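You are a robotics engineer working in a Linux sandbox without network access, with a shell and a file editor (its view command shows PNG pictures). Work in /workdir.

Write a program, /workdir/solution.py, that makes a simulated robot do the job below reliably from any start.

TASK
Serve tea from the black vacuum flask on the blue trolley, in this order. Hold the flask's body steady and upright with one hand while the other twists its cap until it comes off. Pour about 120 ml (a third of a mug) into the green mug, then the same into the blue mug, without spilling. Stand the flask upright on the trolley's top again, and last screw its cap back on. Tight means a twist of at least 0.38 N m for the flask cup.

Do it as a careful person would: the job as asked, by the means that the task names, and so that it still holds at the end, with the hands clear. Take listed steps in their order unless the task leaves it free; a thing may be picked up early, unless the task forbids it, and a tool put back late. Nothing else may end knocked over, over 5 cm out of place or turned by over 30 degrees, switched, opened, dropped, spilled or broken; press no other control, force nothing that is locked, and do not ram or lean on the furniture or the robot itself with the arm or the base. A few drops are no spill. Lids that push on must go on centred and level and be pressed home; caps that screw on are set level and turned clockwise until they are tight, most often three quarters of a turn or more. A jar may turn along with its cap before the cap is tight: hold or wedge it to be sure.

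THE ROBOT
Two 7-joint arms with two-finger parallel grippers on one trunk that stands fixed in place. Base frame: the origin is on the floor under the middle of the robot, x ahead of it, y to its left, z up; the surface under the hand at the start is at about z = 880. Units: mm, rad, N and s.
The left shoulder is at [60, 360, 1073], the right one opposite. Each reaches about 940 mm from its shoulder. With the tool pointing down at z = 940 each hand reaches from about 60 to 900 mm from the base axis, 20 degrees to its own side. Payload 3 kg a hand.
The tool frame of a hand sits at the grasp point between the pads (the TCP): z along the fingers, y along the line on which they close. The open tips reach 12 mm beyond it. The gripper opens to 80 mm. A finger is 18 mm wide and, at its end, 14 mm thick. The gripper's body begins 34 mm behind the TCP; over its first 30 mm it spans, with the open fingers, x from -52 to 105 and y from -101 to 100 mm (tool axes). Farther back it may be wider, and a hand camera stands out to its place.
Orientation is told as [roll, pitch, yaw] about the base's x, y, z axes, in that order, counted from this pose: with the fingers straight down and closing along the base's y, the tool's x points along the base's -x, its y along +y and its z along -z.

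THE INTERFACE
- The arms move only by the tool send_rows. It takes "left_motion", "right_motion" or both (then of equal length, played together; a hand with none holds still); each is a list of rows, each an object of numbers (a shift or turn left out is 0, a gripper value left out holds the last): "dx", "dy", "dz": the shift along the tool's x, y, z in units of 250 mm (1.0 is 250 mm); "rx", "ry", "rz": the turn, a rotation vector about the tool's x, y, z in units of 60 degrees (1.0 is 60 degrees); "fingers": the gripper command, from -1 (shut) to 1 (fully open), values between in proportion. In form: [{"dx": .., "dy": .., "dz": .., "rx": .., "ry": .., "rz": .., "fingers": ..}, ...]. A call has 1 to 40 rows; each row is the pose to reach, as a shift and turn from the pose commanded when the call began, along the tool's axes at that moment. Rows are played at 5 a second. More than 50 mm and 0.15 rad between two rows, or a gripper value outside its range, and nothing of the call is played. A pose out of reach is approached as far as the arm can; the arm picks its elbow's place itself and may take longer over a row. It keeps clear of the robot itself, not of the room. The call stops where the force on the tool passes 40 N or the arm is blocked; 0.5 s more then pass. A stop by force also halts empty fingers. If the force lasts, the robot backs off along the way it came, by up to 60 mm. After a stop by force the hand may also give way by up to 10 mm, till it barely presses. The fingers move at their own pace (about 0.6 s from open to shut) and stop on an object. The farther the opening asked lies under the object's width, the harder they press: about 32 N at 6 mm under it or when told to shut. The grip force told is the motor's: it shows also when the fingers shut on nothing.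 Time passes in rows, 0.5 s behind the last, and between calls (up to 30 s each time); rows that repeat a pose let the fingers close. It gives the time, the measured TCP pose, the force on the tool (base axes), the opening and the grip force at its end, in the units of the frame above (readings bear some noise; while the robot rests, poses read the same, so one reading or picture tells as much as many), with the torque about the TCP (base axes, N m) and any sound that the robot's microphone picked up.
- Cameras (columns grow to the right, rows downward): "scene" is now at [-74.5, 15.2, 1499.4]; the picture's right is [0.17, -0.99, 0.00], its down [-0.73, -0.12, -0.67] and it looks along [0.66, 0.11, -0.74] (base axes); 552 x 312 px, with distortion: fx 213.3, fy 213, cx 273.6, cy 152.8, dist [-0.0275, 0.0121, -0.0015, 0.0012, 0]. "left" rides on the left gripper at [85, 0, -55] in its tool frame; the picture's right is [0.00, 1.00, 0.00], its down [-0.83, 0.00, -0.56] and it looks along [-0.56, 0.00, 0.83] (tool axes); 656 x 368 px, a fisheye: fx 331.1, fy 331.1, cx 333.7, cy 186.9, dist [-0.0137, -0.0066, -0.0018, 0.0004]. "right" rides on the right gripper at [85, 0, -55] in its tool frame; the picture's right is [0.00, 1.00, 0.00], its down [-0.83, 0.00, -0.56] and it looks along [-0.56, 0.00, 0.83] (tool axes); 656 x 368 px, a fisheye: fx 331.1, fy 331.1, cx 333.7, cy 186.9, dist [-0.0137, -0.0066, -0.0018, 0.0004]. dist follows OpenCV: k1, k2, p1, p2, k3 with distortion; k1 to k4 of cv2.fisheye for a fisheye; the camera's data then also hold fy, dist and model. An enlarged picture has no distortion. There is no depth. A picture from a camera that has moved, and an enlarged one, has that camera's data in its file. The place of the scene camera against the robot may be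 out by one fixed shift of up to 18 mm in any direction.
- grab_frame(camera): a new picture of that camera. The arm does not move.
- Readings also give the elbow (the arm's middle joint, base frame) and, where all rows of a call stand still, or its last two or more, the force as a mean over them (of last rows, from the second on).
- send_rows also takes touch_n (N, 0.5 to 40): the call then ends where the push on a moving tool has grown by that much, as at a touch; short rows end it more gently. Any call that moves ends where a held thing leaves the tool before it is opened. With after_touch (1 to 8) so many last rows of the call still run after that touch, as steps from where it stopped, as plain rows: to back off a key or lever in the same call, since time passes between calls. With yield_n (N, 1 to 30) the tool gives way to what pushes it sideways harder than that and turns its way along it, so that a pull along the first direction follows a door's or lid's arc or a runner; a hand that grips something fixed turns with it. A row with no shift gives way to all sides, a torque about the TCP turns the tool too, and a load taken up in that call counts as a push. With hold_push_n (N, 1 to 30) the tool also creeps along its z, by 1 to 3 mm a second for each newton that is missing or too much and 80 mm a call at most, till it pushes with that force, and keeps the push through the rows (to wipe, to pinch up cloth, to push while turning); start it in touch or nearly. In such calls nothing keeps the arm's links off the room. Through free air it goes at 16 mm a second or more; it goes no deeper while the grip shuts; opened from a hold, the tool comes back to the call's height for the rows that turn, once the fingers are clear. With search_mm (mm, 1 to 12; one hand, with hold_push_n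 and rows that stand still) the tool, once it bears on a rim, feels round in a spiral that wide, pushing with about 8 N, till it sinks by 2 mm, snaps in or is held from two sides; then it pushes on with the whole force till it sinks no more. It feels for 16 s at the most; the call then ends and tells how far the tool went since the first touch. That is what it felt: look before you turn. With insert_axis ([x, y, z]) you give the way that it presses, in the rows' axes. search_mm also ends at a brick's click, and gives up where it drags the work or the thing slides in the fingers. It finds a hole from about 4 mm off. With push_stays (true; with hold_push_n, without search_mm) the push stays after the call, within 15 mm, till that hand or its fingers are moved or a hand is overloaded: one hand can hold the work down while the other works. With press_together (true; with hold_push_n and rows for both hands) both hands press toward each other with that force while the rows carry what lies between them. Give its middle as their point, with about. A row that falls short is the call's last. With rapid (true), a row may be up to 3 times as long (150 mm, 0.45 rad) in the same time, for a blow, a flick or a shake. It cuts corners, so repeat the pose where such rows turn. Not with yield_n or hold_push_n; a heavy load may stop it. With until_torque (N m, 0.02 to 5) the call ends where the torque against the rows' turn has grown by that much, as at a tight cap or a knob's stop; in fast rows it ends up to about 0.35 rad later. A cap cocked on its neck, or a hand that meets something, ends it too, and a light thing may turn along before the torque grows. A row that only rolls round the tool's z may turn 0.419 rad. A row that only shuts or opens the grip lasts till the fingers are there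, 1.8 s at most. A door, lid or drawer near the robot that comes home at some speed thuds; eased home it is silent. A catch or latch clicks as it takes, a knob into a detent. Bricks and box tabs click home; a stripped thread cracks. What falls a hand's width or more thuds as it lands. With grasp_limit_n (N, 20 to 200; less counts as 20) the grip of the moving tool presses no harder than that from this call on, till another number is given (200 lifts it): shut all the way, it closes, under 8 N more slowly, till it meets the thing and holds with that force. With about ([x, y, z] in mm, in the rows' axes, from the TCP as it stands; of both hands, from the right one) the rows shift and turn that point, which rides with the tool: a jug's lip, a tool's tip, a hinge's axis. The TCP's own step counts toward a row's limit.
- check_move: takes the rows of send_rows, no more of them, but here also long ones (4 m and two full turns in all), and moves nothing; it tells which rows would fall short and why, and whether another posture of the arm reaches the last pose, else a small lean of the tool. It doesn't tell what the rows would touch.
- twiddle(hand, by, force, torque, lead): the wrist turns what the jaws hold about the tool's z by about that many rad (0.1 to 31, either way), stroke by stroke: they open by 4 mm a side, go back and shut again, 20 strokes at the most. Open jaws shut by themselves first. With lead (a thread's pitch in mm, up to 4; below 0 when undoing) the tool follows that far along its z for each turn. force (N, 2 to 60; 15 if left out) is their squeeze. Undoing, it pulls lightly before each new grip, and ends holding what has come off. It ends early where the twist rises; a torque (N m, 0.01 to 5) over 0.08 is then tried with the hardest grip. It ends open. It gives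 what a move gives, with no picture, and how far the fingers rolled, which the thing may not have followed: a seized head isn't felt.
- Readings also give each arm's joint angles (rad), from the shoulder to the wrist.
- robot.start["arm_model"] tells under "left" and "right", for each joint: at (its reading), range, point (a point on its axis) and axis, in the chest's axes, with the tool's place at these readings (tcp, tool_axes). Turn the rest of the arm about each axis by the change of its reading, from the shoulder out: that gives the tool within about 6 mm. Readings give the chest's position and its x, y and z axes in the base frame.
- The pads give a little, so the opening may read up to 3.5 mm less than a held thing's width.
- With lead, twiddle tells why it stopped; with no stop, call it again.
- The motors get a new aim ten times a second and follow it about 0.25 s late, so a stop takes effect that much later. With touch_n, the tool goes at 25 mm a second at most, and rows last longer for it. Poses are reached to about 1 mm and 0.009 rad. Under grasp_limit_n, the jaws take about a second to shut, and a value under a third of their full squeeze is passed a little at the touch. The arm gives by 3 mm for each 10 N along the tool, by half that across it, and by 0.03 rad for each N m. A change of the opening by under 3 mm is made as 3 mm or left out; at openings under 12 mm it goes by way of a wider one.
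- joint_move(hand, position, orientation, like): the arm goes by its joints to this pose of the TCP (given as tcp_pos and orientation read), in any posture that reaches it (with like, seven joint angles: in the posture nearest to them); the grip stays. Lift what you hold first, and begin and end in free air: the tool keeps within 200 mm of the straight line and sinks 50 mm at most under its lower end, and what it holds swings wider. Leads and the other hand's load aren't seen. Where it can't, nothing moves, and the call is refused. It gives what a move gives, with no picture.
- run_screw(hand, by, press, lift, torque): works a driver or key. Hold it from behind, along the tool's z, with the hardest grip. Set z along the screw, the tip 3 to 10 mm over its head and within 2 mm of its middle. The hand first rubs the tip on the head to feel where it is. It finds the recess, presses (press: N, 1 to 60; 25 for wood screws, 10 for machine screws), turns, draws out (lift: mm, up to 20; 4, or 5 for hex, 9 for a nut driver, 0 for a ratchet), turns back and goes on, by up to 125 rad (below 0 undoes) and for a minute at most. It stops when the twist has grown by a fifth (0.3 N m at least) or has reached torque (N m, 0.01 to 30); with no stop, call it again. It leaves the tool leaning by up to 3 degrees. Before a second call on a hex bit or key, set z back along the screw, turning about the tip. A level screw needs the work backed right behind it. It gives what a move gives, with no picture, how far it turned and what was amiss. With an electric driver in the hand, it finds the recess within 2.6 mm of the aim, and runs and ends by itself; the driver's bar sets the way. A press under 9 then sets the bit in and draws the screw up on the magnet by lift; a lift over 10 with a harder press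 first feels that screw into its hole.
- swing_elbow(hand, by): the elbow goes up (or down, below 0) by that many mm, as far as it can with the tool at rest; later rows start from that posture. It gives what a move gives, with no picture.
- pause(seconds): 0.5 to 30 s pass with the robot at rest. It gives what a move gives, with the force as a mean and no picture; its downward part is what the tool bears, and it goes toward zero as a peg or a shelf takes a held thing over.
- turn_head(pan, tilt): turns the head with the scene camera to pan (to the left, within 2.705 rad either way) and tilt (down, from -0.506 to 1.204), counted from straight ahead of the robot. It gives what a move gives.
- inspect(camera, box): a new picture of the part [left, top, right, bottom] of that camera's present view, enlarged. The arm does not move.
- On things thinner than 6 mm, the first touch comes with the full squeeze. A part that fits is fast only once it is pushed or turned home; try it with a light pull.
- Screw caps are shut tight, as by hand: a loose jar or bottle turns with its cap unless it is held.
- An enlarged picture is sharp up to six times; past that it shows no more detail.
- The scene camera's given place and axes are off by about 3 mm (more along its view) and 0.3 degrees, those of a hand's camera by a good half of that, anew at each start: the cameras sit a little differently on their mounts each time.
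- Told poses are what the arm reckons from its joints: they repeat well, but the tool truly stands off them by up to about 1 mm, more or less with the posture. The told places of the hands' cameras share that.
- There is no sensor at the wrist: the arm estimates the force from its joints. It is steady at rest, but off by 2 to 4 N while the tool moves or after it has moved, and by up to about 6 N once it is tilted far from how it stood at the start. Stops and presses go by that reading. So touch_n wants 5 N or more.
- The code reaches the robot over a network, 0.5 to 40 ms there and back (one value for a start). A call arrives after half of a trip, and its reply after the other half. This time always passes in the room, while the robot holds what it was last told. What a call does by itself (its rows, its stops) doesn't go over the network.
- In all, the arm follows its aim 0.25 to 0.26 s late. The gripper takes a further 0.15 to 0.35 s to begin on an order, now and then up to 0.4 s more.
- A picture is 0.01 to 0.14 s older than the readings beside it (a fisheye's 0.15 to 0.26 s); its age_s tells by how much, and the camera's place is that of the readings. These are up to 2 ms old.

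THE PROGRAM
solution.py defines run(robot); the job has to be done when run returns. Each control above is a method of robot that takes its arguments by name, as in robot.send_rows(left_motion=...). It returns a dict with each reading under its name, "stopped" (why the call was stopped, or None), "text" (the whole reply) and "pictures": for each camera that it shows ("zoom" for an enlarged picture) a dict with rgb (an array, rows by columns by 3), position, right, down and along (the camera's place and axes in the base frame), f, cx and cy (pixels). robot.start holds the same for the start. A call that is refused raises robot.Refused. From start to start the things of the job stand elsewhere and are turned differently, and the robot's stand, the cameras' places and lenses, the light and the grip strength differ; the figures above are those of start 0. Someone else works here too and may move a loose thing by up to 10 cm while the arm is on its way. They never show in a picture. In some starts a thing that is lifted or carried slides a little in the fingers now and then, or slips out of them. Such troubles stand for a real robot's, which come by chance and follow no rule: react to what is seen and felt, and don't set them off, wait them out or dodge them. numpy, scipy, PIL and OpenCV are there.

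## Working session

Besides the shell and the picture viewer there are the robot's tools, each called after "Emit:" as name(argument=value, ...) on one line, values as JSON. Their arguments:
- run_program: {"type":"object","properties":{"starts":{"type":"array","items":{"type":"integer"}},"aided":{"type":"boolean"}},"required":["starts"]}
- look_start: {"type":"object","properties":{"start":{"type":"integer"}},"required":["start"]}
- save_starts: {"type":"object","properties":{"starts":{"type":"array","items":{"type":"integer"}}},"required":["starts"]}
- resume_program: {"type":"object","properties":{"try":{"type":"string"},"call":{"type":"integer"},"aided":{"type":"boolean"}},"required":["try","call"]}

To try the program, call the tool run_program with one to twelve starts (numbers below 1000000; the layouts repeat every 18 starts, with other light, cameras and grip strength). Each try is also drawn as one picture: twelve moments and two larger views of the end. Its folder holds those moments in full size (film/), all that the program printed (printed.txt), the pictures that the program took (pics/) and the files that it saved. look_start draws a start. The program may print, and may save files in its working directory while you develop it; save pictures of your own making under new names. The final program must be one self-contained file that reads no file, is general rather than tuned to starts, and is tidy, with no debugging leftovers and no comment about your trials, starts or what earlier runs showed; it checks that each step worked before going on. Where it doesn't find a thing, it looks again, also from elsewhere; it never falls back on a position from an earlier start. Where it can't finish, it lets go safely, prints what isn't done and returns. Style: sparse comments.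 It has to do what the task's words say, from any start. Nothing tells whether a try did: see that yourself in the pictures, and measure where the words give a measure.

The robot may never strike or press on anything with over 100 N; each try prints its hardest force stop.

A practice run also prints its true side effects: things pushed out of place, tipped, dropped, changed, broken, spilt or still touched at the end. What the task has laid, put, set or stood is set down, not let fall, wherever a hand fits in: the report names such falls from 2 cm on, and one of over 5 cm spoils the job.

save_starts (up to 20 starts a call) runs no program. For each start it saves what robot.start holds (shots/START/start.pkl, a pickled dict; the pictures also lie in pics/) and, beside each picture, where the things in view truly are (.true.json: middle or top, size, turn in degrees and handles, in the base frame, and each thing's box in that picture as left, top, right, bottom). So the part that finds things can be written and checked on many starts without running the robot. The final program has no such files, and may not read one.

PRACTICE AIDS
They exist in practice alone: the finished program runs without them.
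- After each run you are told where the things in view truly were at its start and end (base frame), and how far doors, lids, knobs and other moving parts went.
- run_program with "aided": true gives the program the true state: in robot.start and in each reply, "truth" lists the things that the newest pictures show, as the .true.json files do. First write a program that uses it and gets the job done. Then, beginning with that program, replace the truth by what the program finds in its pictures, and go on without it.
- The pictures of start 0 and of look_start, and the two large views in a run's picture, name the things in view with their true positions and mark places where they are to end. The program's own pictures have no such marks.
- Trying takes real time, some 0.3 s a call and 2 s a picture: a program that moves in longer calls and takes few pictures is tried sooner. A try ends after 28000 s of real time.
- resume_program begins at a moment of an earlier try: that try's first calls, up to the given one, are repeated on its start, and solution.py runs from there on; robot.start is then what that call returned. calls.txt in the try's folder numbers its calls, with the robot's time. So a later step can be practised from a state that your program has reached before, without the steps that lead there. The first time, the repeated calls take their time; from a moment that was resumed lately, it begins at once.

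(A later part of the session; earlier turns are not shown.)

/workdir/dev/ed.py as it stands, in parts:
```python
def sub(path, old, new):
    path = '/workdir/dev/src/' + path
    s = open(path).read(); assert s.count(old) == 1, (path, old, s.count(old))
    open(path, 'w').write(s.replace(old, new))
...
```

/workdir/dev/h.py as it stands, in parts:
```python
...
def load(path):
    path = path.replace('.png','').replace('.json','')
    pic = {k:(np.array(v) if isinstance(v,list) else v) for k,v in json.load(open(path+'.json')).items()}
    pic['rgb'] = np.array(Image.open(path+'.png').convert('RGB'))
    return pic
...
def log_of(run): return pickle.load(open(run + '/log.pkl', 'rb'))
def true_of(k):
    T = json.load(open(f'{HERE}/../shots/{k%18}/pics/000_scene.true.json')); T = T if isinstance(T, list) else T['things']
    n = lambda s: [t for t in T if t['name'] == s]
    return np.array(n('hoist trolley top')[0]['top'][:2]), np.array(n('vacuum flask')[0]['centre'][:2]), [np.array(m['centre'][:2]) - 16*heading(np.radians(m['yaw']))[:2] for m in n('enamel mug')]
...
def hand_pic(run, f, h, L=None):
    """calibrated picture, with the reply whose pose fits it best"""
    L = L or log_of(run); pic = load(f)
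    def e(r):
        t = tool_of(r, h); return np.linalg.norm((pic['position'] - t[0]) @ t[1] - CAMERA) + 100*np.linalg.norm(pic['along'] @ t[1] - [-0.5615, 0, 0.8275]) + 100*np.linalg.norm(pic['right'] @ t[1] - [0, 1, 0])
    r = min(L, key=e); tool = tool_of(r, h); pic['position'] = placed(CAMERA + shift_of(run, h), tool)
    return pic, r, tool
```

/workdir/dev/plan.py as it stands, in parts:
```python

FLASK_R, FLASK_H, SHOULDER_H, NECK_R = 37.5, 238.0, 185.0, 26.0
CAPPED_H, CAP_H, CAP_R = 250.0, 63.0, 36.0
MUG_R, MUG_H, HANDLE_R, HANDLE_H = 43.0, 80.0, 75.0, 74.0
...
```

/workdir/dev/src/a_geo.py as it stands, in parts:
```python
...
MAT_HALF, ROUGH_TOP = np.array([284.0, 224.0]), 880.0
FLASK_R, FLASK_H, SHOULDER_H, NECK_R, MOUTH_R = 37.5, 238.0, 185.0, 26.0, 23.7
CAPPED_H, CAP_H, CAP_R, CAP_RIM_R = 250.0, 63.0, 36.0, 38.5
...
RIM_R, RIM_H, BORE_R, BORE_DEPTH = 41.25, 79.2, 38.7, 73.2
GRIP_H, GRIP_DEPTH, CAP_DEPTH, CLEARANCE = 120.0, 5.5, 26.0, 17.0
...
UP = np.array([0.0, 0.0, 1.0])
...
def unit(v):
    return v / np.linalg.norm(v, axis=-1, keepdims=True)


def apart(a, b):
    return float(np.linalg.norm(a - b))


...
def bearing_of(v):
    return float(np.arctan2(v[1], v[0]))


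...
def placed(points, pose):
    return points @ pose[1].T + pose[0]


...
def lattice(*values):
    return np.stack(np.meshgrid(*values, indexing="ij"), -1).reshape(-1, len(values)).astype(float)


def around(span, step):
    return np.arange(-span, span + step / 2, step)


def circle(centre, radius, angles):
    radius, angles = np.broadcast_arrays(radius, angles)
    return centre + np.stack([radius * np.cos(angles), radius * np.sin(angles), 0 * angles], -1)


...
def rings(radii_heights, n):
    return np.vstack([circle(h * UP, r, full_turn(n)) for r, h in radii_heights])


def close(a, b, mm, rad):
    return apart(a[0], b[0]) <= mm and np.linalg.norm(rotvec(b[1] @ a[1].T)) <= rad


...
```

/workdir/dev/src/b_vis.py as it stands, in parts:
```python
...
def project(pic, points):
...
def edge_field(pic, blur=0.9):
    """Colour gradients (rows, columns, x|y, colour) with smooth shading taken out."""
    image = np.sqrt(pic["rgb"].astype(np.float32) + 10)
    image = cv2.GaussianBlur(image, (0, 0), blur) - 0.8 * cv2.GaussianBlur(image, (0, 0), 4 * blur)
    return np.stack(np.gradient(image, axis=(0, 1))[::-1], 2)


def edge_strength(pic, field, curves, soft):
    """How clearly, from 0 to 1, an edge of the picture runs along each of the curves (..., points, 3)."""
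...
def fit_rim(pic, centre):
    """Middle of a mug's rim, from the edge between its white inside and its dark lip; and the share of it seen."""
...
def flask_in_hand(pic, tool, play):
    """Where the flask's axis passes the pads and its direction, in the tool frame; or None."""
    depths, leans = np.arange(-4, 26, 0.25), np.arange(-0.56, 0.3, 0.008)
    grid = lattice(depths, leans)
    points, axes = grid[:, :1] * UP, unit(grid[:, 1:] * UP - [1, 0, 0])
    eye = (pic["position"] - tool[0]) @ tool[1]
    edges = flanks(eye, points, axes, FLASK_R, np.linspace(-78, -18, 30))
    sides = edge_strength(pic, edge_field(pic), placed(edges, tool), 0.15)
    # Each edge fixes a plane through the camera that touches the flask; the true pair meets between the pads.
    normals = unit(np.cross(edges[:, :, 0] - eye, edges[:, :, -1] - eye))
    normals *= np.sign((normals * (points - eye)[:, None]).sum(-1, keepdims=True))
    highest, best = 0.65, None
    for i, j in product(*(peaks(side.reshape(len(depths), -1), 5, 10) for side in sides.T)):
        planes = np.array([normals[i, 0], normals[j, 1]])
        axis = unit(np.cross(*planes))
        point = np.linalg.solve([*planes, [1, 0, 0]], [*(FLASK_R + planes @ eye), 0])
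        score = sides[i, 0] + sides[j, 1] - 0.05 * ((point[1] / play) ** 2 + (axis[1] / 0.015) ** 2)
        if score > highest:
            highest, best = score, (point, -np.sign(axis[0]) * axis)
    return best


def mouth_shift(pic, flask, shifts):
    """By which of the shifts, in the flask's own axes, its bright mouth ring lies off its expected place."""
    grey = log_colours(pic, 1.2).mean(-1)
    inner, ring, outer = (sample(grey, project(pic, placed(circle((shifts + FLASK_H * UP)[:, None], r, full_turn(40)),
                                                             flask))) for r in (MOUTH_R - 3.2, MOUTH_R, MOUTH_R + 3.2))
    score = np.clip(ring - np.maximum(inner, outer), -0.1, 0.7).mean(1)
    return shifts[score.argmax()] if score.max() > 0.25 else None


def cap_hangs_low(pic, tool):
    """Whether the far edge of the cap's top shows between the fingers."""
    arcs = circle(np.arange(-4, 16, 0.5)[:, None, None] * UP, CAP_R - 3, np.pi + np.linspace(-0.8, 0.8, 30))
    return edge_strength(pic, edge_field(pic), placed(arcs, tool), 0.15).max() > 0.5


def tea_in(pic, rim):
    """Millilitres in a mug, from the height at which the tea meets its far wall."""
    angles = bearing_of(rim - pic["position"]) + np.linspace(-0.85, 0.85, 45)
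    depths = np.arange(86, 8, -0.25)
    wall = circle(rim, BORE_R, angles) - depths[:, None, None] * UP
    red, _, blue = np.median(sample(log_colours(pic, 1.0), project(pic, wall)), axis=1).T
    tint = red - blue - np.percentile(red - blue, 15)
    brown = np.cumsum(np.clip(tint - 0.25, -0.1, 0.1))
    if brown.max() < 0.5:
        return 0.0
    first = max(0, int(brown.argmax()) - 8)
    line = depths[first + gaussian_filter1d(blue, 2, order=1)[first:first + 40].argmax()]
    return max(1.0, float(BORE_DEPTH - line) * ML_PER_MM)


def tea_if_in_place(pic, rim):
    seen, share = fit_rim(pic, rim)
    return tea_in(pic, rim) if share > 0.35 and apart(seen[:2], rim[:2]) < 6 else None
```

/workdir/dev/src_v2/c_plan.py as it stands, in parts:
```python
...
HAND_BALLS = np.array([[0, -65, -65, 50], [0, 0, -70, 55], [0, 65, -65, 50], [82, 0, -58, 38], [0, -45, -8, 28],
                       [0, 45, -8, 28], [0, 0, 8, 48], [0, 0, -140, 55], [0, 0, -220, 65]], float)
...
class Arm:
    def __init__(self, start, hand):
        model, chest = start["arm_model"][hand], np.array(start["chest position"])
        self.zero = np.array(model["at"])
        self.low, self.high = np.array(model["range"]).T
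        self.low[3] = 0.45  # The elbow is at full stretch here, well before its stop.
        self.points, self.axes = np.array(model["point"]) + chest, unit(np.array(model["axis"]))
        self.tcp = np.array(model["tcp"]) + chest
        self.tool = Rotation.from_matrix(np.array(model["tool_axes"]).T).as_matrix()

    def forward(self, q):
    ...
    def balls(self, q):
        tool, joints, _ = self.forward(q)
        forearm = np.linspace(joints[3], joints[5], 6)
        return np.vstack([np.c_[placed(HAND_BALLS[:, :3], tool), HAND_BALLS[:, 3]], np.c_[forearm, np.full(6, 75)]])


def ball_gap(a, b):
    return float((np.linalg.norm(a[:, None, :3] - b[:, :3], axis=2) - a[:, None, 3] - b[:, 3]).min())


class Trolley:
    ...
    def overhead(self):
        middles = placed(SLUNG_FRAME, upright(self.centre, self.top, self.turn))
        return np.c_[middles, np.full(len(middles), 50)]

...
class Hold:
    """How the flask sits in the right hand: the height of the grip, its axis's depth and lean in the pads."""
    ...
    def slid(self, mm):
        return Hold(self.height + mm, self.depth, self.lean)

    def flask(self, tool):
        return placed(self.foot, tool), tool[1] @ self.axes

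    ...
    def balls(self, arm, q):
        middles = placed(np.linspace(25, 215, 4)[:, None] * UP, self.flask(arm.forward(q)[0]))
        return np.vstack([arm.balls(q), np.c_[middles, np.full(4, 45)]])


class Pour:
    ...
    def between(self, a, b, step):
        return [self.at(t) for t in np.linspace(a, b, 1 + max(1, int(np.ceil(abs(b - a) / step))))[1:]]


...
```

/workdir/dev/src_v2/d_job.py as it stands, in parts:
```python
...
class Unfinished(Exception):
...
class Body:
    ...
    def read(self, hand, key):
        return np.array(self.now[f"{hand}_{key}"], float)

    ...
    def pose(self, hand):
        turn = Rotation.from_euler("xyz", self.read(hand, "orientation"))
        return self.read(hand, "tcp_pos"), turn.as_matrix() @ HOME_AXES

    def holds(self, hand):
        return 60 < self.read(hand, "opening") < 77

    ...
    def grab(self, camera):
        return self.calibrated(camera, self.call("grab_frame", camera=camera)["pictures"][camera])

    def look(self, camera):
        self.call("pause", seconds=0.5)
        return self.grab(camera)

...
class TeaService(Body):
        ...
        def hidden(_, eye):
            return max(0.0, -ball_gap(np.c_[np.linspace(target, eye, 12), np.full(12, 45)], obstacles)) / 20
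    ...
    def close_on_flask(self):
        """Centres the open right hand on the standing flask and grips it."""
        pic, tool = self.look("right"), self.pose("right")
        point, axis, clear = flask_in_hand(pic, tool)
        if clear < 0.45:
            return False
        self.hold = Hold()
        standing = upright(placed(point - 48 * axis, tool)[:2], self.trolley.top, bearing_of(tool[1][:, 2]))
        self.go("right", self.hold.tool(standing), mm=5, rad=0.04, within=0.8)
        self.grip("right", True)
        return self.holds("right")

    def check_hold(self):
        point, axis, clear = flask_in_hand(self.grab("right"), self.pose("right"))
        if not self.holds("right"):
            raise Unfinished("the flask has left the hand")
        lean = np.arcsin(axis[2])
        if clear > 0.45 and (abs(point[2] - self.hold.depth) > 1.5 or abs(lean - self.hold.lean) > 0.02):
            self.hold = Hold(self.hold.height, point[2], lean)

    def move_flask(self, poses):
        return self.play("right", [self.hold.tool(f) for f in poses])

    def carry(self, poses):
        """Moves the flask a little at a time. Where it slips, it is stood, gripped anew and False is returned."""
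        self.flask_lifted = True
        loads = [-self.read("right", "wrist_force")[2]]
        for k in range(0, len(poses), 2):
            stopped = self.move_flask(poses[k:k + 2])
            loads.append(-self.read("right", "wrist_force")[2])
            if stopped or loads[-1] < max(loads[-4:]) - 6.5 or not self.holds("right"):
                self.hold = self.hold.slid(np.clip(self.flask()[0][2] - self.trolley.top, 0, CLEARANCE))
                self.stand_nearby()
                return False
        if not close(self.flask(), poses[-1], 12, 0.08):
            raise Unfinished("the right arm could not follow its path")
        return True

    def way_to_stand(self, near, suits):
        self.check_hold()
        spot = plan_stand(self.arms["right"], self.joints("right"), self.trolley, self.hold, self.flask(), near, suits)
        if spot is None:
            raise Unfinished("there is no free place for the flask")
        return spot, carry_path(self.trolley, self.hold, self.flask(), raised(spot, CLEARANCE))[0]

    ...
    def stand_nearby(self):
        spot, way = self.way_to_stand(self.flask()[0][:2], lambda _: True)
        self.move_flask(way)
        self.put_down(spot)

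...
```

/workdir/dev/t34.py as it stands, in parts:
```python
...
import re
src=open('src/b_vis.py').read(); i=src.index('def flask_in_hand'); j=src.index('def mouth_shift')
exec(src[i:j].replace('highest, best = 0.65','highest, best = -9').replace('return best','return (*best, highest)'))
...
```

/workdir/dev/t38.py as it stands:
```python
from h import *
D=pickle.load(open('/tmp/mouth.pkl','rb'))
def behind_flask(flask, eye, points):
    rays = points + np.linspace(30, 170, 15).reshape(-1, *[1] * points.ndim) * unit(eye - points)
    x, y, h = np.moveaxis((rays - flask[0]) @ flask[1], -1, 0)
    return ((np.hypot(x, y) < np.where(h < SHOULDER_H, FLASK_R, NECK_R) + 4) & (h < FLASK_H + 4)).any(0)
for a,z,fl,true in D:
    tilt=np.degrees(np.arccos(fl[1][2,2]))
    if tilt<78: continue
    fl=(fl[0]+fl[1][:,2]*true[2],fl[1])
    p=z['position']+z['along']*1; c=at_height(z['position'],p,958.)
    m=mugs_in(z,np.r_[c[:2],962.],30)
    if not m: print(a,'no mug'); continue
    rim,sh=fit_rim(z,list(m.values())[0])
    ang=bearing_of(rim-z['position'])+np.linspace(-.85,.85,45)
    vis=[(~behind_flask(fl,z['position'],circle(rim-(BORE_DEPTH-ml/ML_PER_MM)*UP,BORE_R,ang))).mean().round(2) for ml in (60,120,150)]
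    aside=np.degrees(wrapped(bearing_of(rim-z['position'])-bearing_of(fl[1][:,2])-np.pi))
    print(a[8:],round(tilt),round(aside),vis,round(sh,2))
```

```bash
cd /workdir/dev; sed -i 's/m=mugs_in(z,np.r_\[c\[:2\],962.\],30)/m={0:np.r_[c[:2],962.]}/; s/rim,sh=fit_rim(z,list(m.values())\[0\])/rim=m[0]+4*UP*0; rim,sh=max((fit_rim(z,rim+d) for d in lattice([-6,0,6],[-6,0,6],[0])),key=lambda t:t[1])/' t38.py; python3 - <<'E'
s=open('/workdir/dev/t38.py').read()
s=s.replace("p=z['position']+z['along']*1;","p=z['position']+z['along']+z['right']*(328-z['cx'])/z['f']+z['down']*(328-z['cy'])/z['f'];")
open('/workdir/dev/t38.py','w').write(s)
E
python3 t38.py 2>&1 | sed 's/np.float64//g' | awk '{k=substr($1,1,11) $3; if(k!=p) print; p=k}' | head -70
```

```text
019_start0/pics/149_zoom.png 80 45 [(1.0), (1.0), (1.0)] 0.96
019_start0/pics/231_zoom.png 81 61 [(1.0), (1.0), (1.0)] 0.84
019_start3/pics/134_zoom.png 78 40 [(1.0), (1.0), (1.0)] 0.89
019_start3/pics/225_zoom.png 80 81 [(1.0), (0.84), (0.71)] 0.77
019_start3/pics/244_zoom.png 88 80 [(0.82), (0.62), (0.56)] 0.76
019_start6/pics/144_zoom.png 82 41 [(1.0), (1.0), (1.0)] 0.87
019_start6/pics/219_zoom.png 80 91 [(1.0), (1.0), (0.78)] 0.82
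019_start8/pics/137_zoom.png 82 40 [(1.0), (1.0), (1.0)] 0.87
019_start8/pics/209_zoom.png 79 -22 [(1.0), (1.0), (1.0)] 0.8
022_start19/pics/141_zoom.png 81 70 [(1.0), (1.0), (1.0)] 0.86
022_start19/pics/221_zoom.png 80 -9 [(1.0), (1.0), (1.0)] 0.88
022_start20/pics/155_zoom.png 82 -30 [(1.0), (1.0), (1.0)] 0.81
022_start20/pics/230_zoom.png 80 -40 [(1.0), (1.0), (1.0)] 0.86
022_start20/pics/240_zoom.png 81 -42 [(1.0), (1.0), (1.0)] 0.83
022_start22/pics/142_zoom.png 81 -29 [(1.0), (1.0), (1.0)] 0.81
022_start22/pics/223_zoom.png 80 72 [(1.0), (1.0), (1.0)] 0.91
022_start22/pics/233_zoom.png 83 73 [(1.0), (1.0), (1.0)] 0.88
022_start23/pics/151_zoom.png 78 -22 [(1.0), (1.0), (0.42)] 0.76
022_start23/pics/242_zoom.png 82 100 [(0.73), (0.24), (0.16)] 0.69
022_start23/pics/266_zoom.png 94 101 [(0.36), (0.09), (0.04)] 0.63
022_start23/pics/285_zoom.png 101 100 [(0.29), (0.07), (0.02)] 0.66
022_start25/pics/138_zoom.png 78 40 [(1.0), (1.0), (1.0)] 0.89
022_start25/pics/147_zoom.png 82 39 [(1.0), (1.0), (1.0)] 0.84
022_start25/pics/231_zoom.png 80 30 [(1.0), (1.0), (1.0)] 0.88
022_start25/pics/241_zoom.png 84 31 [(1.0), (1.0), (1.0)] 0.84
022_start27/pics/139_zoom.png 81 42 [(1.0), (1.0), (1.0)] 0.88
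022_start27/pics/217_zoom.png 80 101 [(1.0), (0.58), (0.58)] 0.79
022_start27/pics/226_zoom.png 84 100 [(0.76), (0.56), (0.58)] 0.78
022_start28/pics/152_zoom.png 78 -29 [(1.0), (1.0), (1.0)] 0.91
022_start28/pics/236_zoom.png 80 72 [(1.0), (1.0), (0.89)] 0.83
022_start28/pics/245_zoom.png 84 71 [(1.0), (0.89), (0.73)] 0.81
022_start29/pics/137_zoom.png 82 40 [(1.0), (1.0), (1.0)] 0.87
022_start29/pics/240_zoom.png 84 -44 [(1.0), (1.0), (1.0)] 0.8
022_start29/pics/250_zoom.png 83 -49 [(1.0), (1.0), (1.0)] 0.88
022_start30/pics/143_zoom.png 81 42 [(1.0), (1.0), (1.0)] 0.88
022_start30/pics/234_zoom.png 80 59 [(1.0), (1.0), (0.96)] 0.82
022_start31/pics/145_zoom.png 82 39 [(1.0), (1.0), (1.0)] 0.86
022_start31/pics/228_zoom.png 79 50 [(1.0), (1.0), (1.0)] 0.87
022_start32/pics/131_zoom.png 78 -29 [(1.0), (1.0), (1.0)] 0.82
022_start32/pics/213_zoom.png 80 51 [(1.0), (1.0), (1.0)] 0.88
022_start33/pics/129_zoom.png 78 39 [(1.0), (1.0), (1.0)] 0.89
022_start33/pics/212_zoom.png 81 49 [(1.0), (1.0), (1.0)] 0.86
022_start33/pics/222_zoom.png 84 51 [(1.0), (1.0), (1.0)] 0.83
```

```bash
cd /workdir/dev; grep -c leant ../runs/02[2]*/dev.txt ../runs/019*/dev.txt | grep -v ":0"; sed -n '/plan_cap_place/p;/> set_cap_down/,/> fill/p' ../runs/022_start19/dev.txt | cut -c1-200 | head -20; cat > t39.py <<'E'
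from h import *
L=log_of('../runs/022_start19'); st=pickle.load(open('../shots/1/start.pkl','rb'))
arms={h:Arm(st,h) for h in ('left','right')}
c=[np.array(x) for x in re.findall(r'xx','')] if 0 else None
print(true_of(19))
tr=Trolley(true_of(19)[0],0.); tr.top=883
for r in L:
    if r['n'] in (56,57,58,59,261,262,263,264):
        ql,qr=np.array(r['left_joint angles']),np.array(r['right_joint angles'])
        B=arms['left'].balls(ql); tool=arms['right'].forward(qr)[0]
        print(r['n'],r['left_tcp_pos'],'elbow',r['left_elbow'],ql,'joints',arms['left'].forward(ql)[1][[3,5,6]].round().tolist(),'gap right',round(ball_gap(B,Hold().balls(arms['right'],qr))),'gap frame',round(ball_gap(B,tr.overhead())),r['left_wrist_force'],r['right_wrist_force'])
E
python3 t39.py; cat t29.py | head -30
```

```text
../runs/022_start19/dev.txt:6
../runs/019_start8/dev.txt:33
   #31 t=31.5 plan_cap_place = ([643.01 -56.65 922.2 ], ..)
#52 t=66.1 > set_cap_down
      #57 TEXT the left forearm leant on something, up to 5 N
      #58 TEXT the left forearm leant on something, up to 7 N
      #59 send_rows t=74.8 STOP stopped in row 5 (left hand): the arm was blocked; the commanded pose is now the measured one
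      #59 TEXT the left forearm leant on something, up to 29 N
      #60 t=76.1 MOVED flask cup [647. -55. 939.] -> [647. -56. 914.] yaw -2.0 tilt 0; L [646.3, -56.6, 948.0] R [461.6, -83.1, 1005.8]
#63 t=81.6 > fill
(array([600., -20.]), array([463., -77.]), [array([394.48, 138.57]), array([602.99, 137.38])])
56 [643.5, -56.7, 1037.8] elbow [265.9, 237.0, 1293.9] [ 0.47  0.57  0.21  1.35 -0.12  1.23 -1.42] joints [[266.0, 237.0, 1295.0], [575.0, -1.0, 1245.0], [643.0, -56.0, 1138.0]] gap right 40 gap frame 201 [0.9, 0.0, 0.3] [1.7, -0.2, 2.9]
57 [643.5, -56.1, 952.5] elbow [279.9, 232.1, 1276.8] [ 0.46  0.64  0.2   1.46 -0.14  1.05 -1.4 ] joints [[280.0, 231.0, 1277.0], [575.0, 0.0, 1159.0], [643.0, -56.0, 1052.0]] gap right 22 gap frame 211 [-0.2, -0.2, -0.1] [0.6, -0.2, 4.4]
58 [643.1, -56.3, 953.4] elbow [280.1, 231.1, 1276.8] [ 0.47  0.65  0.2   1.45 -0.14  1.06 -1.4 ] joints [[280.0, 231.0, 1277.0], [575.0, -1.0, 1160.0], [643.0, -57.0, 1053.0]] gap right 23 gap frame 212 [0.1, -0.3, -0.5] [0.3, -2.0, 3.2]
59 [646.4, -55.4, 946.8] elbow [281.8, 231.2, 1275.0] [ 0.46  0.65  0.2   1.46 -0.14  1.04 -1.4 ] joints [[282.0, 231.0, 1275.0], [577.0, 2.0, 1153.0], [646.0, -55.0, 1046.0]] gap right 27 gap frame 213 [0.4, -0.7, -0.1] [-0.3, -0.3, 3.8]
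261 [649.0, -54.2, 970.2] elbow [280.8, 235.0, 1278.1] [ 0.44  0.64  0.22  1.42 -0.14  1.1  -1.41] joints [[281.0, 235.0, 1278.0], [581.0, 3.0, 1177.0], [649.0, -54.0, 1070.0]] gap right 35 gap frame 208 [-1.1, 0.6, 0.6] [1.6, 0.5, 1.5]
262 [651.9, -53.7, 931.7] elbow [288.9, 231.0, 1265.8] [ 0.45  0.69  0.21  1.45 -0.16  1.02 -1.39] joints [[289.0, 231.0, 1267.0], [583.0, 4.0, 1138.0], [651.0, -53.0, 1032.0]] gap right 32 gap frame 216 [-0.1, -0.1, 0.7] [-6.1, -2.9, 3.1]
263 [651.7, -53.8, 931.5] elbow [290.1, 230.9, 1265.0] [ 0.45  0.69  0.21  1.44 -0.16  1.03 -1.39] joints [[290.0, 231.0, 1265.0], [584.0, 3.0, 1138.0], [652.0, -53.0, 1031.0]] gap right 32 gap frame 217 [3.0, -1.1, 8.7] [-5.7, -5.9, 5.3]
264 [644.7, -54.5, 973.3] elbow [279.0, 235.0, 1281.0] [ 0.44  0.63  0.23  1.42 -0.15  1.11 -1.39] joints [[279.0, 235.0, 1281.0], [578.0, 1.0, 1181.0], [645.0, -55.0, 1073.0]] gap right 32 gap frame 207 [1.1, 0.8, -0.5] [1.2, -0.1, 1.0]
from h import *
for run in sorted(glob.glob('../runs/01[59]_start*')):
    k = int(run.split('start')[1]); L = log_of(run); s = pickle.load(open(f'../shots/{k%18}/start.pkl', 'rb')); La = Arm(s, 'left')
    tr = Trolley(true_of(k)[0], 0); tr.top = 883
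    g = [(round(ball_gap(La.balls(np.array(r['left_joint angles'])), tr.overhead())), r['n']) for r in L]
    out = []
    for v, n in g:
        if v < 60 and (not out or abs(out[-1][0] - v) > 6): out.append((v, n))
    print(run, out)
for k in range(18):
    s = pickle.load(open(f'../shots/{k}/start.pkl', 'rb')); La = Arm(s, 'left'); tr = Trolley(true_of(k)[0], 0); tr.top = 883
    look = view_pose(tr.point(tr.centre - [45, 0], 40), -np.pi/2, 540, 1.08, 0.47)
    path = La.trace(np.array(s['left_joint angles']), [tool_of(s, 'left')] + steps(tool_of(s, 'left'), look, 40, 0.12))
    print(k, np.array(s['left_tcp_pos']) - np.r_[tr.centre, 883], None if path is None else [round(ball_gap(La.balls(q), tr.overhead())) for q in path])
```

View /workdir/runs/022_start19/film.png

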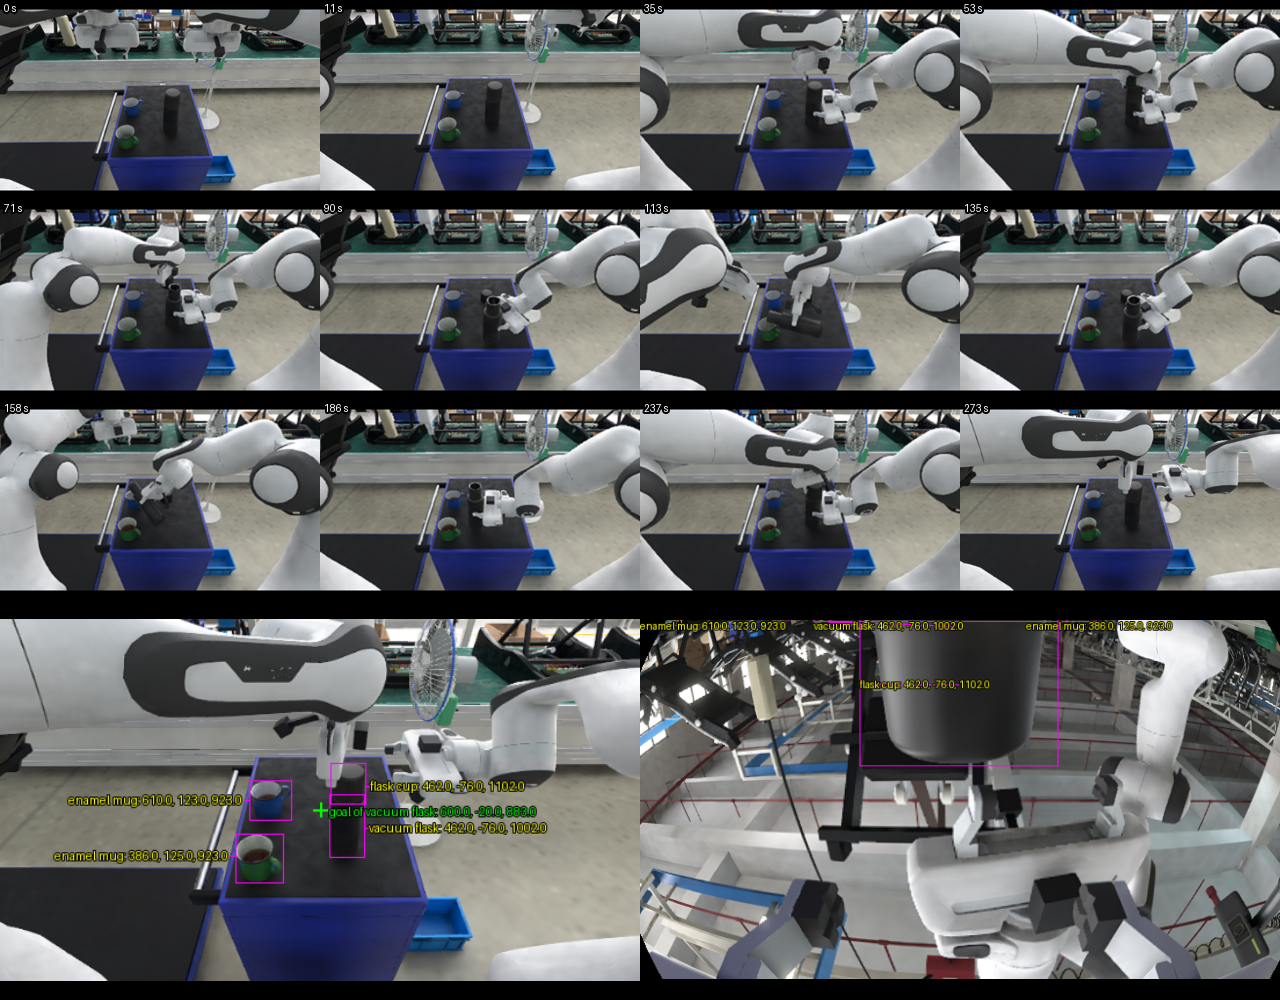

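```bash
cd /workdir/dev; cat >> t39.py <<'E'
r=[r for r in L if r['n']==59][0]
_,P,A=arms['left'].forward(np.array(r['left_joint angles'])); print(A[5],A[4],(np.array([462,-77,1121])-P[5])@A[5])
for h in arms:
    _,P,A=arms[h].forward(arms[h].zero*0); print(h,A.round(2).tolist(),P.round().tolist())
E
python3 t39.py | tail -3; cat t20.py
```

```text
[0.64 0.77 0.  ] [-0.67  0.55  0.5 ] -134.23926546392423
left [[0.0, 0.0, -1.0], [0.0, 1.0, 0.0], [-0.0, 0.0, -1.0], [0.0, 1.0, 0.0], [-0.0, -0.0, -1.0], [0.0, 1.0, -0.0], [-0.0, -0.0, -1.0]] [[60.0, 360.0, 1073.0], [60.0, 360.0, 1073.0], [60.0, 360.0, 1389.0], [142.0, 360.0, 1389.0], [60.0, 360.0, 1773.0], [60.0, 360.0, 1773.0], [-28.0, 360.0, 1880.0]]
right [[0.0, 0.0, 1.0], [0.0, 1.0, 0.0], [0.0, 0.0, 1.0], [-0.0, 1.0, 0.0], [0.0, 0.0, 1.0], [-0.0, 1.0, 0.0], [-0.0, -0.0, 1.0]] [[60.0, -360.0, 1073.0], [60.0, -360.0, 1073.0], [60.0, -360.0, 1389.0], [142.0, -360.0, 1389.0], [60.0, -360.0, 1773.0], [60.0, -360.0, 1773.0], [-28.0, -360.0, 1880.0]]
from h import *
rng = np.random.default_rng(int(sys.argv[1]) if len(sys.argv) > 1 else 0)
def survey(tr): return view_pose(tr.point(tr.centre - [45, 0], 40), -np.pi/2, 540, 1.08, 0.47)
for k in range(18):
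    s = pickle.load(open(f'../shots/{k}/start.pkl', 'rb')); c, f, ms = true_of(k)
    Ra, La = Arm(s, 'right'), Arm(s, 'left')
    tr = Trolley(c, 0.); tr.top = 883.
    things = [f] + ms
    if len(sys.argv) > 1:
        while True:
            i = rng.integers(3); new = things[i] + rng.uniform(50, 100)*heading(rng.uniform(0, 7))[:2]
            if tr.overhang(new) < -45 and all(apart(new, t) > 125 for j, t in enumerate(things) if j != i): things[i] = new; break
    f = things[0]; tr.things = dict(zip(COLOURS, things[1:]))
    t = time.time(); g = plan_grasp(Ra, tr, f); out = f'{k} {f.round()} '
    if g is None: print(out, 'NO GRASP'); continue
    az, so = g; here = upright(f, 883, az); hold = Hold(); tool = hold.tool(here)
    q = Ra.trace(SIDE_POSTURE, [tool])[-1]
    ql = La.trace(np.array(s['left_joint angles']), steps(tool_of(s, 'left'), survey(tr), 70, 0.3))[-1]
    suits = lambda xy: ('cap' not in tr.things or leaves_room(tr, tr.things['cap'], hold.balls(Ra, q) + np.r_[np.r_[xy, 883] - here[0], 0])) and cap_in_reach(La, ql, tr, xy)
    out += f'az {np.degrees(az):.0f} '
    if not suits(f):
        here = plan_stand(Ra, q, tr, hold, here, f, suits); out += f'-> {here[0][:2]} '; q = Ra.trace(q, [hold.tool(here)])[-1]
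    home = here[0][:2]; t1 = time.time()
    last = plan_stand(Ra, q, tr, hold, here, home, suits) or here; sw = swept_in_serving(Ra, q, tr, hold, here, last); cp = plan_cap_place(La, ql, tr, home, sw, np.vstack([hold.balls(Ra, q), hold.balls(Ra, q) + np.r_[last[0] - here[0], 0]])); home = last[0][:2]
    if cp is None: out += f'NO CAP PLACE {time.time() - t1:.1f}s '
    else:
        tr.things['cap'] = cp[0][:2]
        out += f'CAP d {apart(cp[0][:2], home):.0f} sw {KDTree(sw[:, :2]).query(cp[0][:2])[0]:.0f} edge {-tr.overhang(cp[0][:2]):.0f} az {np.degrees(bearing_of(cp[1][:, 0])):.0f} {time.time() - t1:.1f}s '
    for n in COLOURS:
        r = plan_pour(Ra, q, tr, hold, here, tr.things[n])
        if r is None: out += '| NO POUR'; continue
        P, path = r
        obs = np.vstack([hold.balls(Ra, j) for j in path[6:]])
        def dislike(b, eye):
            aside = abs(wrapped(b - P.bearing - np.pi)); return 0.6*abs(aside - 0.7) + 10*(aside > 1.8)
        v = plan_view(La, ql, survey(tr), tr.point(tr.things[n], 60), (360, 420, 480), np.vstack([obs, tr.overhead()]), dislike)
        out += f'| {np.degrees([P.bearing, P.hand_side])} lift {P.lifts[4:8].mean():.0f} up {carry_path(tr, hold, here, P.at(0))[1]:.0f} view {v and (round(np.degrees(wrapped(v[0] - P.bearing - np.pi))), round(apart(placed(CAMERA, v[1]), tr.point(tr.things[n], 60))))} '
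        here = P.at(0); q = path[0]
    spot = plan_stand(Ra, q, tr, hold, here, home, suits)
    if spot is None: print(out, 'NO STAND', tr.things, home, c); pickle.dump((k, tr.things, home, here, q, ql), open('/tmp/case.pkl', 'wb')); continue
    q = Ra.trace(q, steps(hold.tool(here), hold.tool(spot), 60, 0.25))[-1]
    if cp: out += f' pick {plan_cap_grip(La, ql, tr, cp[0][:2], hold.balls(Ra, q), 0) is not None}'
    print(out, '| end', spot and ((spot[0][:2] - home).round(), round(np.degrees(bearing_of(spot[1][:, 0])))), f'{time.time() - t:.1f}s')
```

```bash
cd /workdir/dev; cat > t40.py <<'E'
from h import *
run='../runs/022_start20'; L=log_of(run); st=pickle.load(open('../shots/2/start.pkl','rb')); arm=Arm(st,'right')
ims=[]
for f in ('078_left','321_left','332_left','352_left'):
    pic,r,tool=hand_pic(run,f'{run}/pics/{f}.png','left',L)
    _,P,A=arm.forward(np.array(r['right_joint angles']))
    im=pic['rgb'][...,::-1].copy()
    for s,c in ((0,(0,255,0)),(72,(0,0,255)),(-72,(255,0,0))):
        for p in np.linspace(P[3],P[5],6)[3:]+s*A[5]:
            u=project(pic,p); cv2.circle(im,tuple(int(x) for x in u),int(60*331/apart(p,pic['position'])),c,1)
    ims.append(im)
cv2.imwrite('/tmp/s.png',cv2.resize(np.vstack([np.hstack(ims[:2]),np.hstack(ims[2:])]),None,fx=1.4,fy=1.4))
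E
python3 t40.py
```

```text
(no output)
```

View /tmp/s.png

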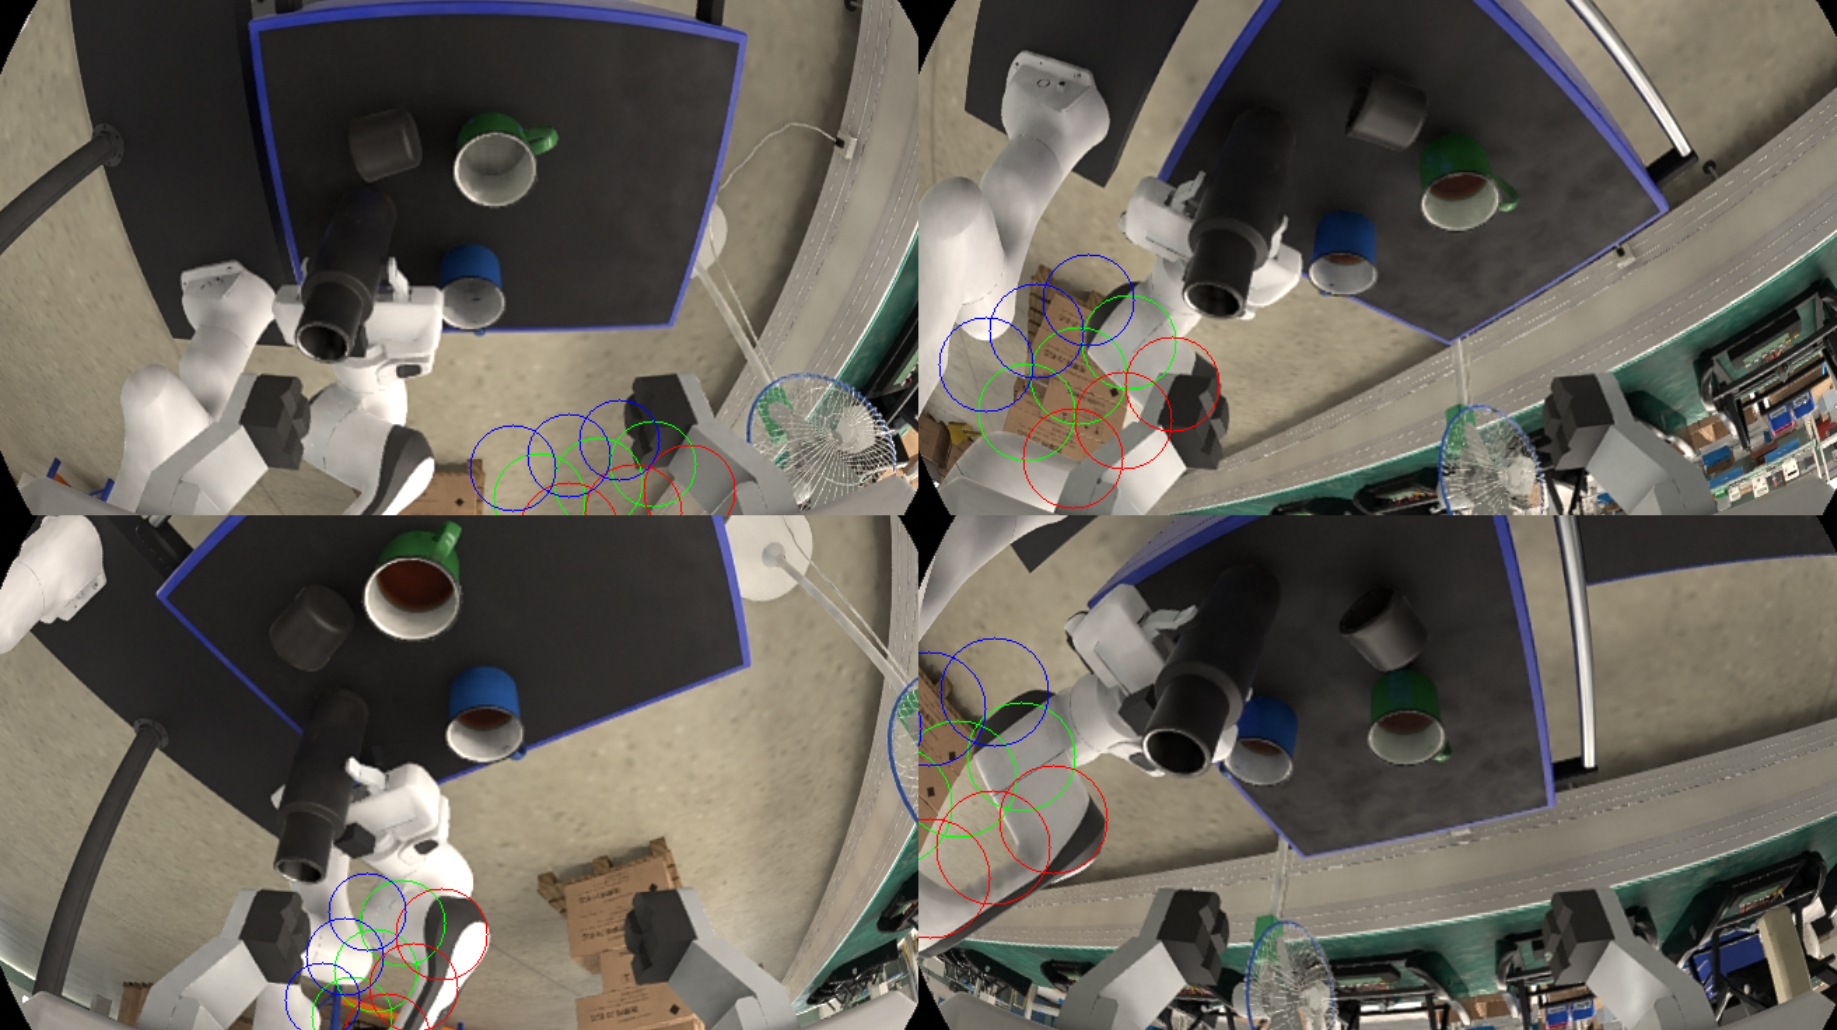

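```bash
cd /workdir/dev; python3 - <<'E'
from ed import *
sub('c_plan.py','''        self.tcp = np.array''','''        self.plate_side = 72 if hand == "right" else -72
        self.tcp = np.array''')
sub('c_plan.py','''        tool, joints, _ = self.forward(q)
        forearm = np.linspace(joints[3], joints[5], 6)
        return np.vstack([np.c_[placed(HAND_BALLS[:, :3], tool), HAND_BALLS[:, 3]], np.c_[forearm, np.full(6, 75)]])
''','''        """The hand, the forearm and the plate on its side as rows of middle and radius."""
        tool, joints, axes = self.forward(q)
        forearm = np.linspace(joints[3], joints[5], 6)
        middles = np.vstack([placed(HAND_BALLS[:, :3], tool), forearm, forearm[3:] + self.plate_side * axes[5]])
        return np.c_[middles, np.r_[HAND_BALLS[:, 3], [75] * 6, [62] * 3]]
''')
sub('b_vis.py','np.arange(-4, 26, 0.25), np.arange(-0.56, 0.3, 0.008)','np.arange(-4, 26, 0.4), np.arange(-0.56, 0.3, 0.012)')
sub('b_vis.py','highest, best = 0.65, None','highest, best = 0.75, None')
between('b_vis.py','def mouth_shift','def cap_hangs_low','''def flask_slide(pic, flask):
    """How far along its axis the flask lies off its expected place, from its lip and shoulder; or None."""
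    shifts, field = lattice(around(3, 1.5), around(3, 1.5), np.arange(-40, 25)), edge_field(pic, 1.5)
    score = sum(edge_strength(pic, field, placed(shifts[:, None] + rings([edge], 24), flask), 0.15)
                for edge in FLASK_EDGES)
    return shifts[score.argmax(), 2] if score.max() > 0.7 else None


''')
sub('a_geo.py','FLASK_R, FLASK_H, SHOULDER_H, NECK_R, MOUTH_R = 37.5, 238.0, 185.0, 26.0, 23.7','FLASK_R, FLASK_H, SHOULDER_H, NECK_R = 37.5, 238.0, 185.0, 26.0\nFLASK_EDGES = [(22, FLASK_H), (25, FLASK_H), (27, 183.5), (37, 180)]')
between('b_vis.py','def tea_in(','    depths = np.arange(86','''def behind_flask(flask, eye, points):
    rays = points + np.linspace(30, 170, 15)[:, None, None] * unit(eye - points)
    x, y, h = np.moveaxis((rays - flask[0]) @ flask[1], -1, 0)
    return ((np.hypot(x, y) < np.where(h < SHOULDER_H, FLASK_R, NECK_R) + 4) & (h < FLASK_H + 4)).any(0)


def tea_in(pic, rim, flask):
    """Millilitres in a mug, from the height at which the tea meets its far wall; None if moved or hidden."""
    (seen, share), eye = fit_rim(pic, rim), pic["position"]
    angles = bearing_of(rim - eye) + np.linspace(-0.85, 0.85, 45)
    angles = angles[~behind_flask(flask, eye, circle(rim - 44 * UP, BORE_R, angles))]
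    if share < 0.35 or apart(seen[:2], rim[:2]) > 6 or len(angles) < 8:
        return None
''')
s=open('src/b_vis.py').read(); s=s[:s.index('\n\ndef tea_if_in_place')]; open('src/b_vis.py','w').write(s)

between('d_job.py','        pic, tool = self.look("right"), self.pose("right")\n        point, axis, clear','        self.hold = Hold()\n','''        pic, tool = self.look("right"), self.pose("right")
        seen = flask_in_hand(pic, tool, 3.0)
        if seen is None:
            return False
        point, axis = seen
''')
between('d_job.py','    def check_hold','    def move_flask','''    def check_hold(self):
        """Notes how the flask sits in the fingers; False where that is not seen."""
        seen = flask_in_hand(self.grab("right"), self.pose("right"), 0.7)
        if not self.holds("right"):
            raise Unfinished("the flask has left the hand")
        if seen:
            depth, lean = seen[0][2], np.arcsin(seen[1][2])
            if abs(depth - self.hold.depth) > 1.5 or abs(lean - self.hold.lean) > 0.03:
                self.hold = Hold(self.hold.height, depth, lean)
        return seen is not None

''')
between('d_job.py','    def carry(self','    def way_to_stand','''    def carry(self, poses):
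        """Moves the flask a little at a time. Where it sinks, it is stood, gripped anew and False is returned."""
        self.flask_lifted = True
        loads = [-self.read("right", "wrist_force")[2]]
        for k in range(0, len(poses), 2):
            self.check_hold()
            stopped = self.move_flask(poses[k:k + 2])
            loads.append(-self.read("right", "wrist_force")[2])
            if stopped or loads[-1] < max(loads[-4:]) - 6.5:
                self.hold = self.hold.slid(np.clip(self.flask()[0][2] - self.trolley.top, 0, CLEARANCE))
                self.stand_nearby()
                return False
        if not close(self.flask(), poses[-1], 12, 0.08):
            raise Unfinished("the right arm could not follow its path")
        return True

''')
E
grep -n "def fill" -A110 src/d_job.py | sed -n 1,5p
```

```text
530:    def fill(self, colour):
531-        arm, tried = self.arms["right"], []
532-        for _ in range(8):
533-            if colour not in self.find_things():
534-                raise Unfinished("the mug is not in sight")
```

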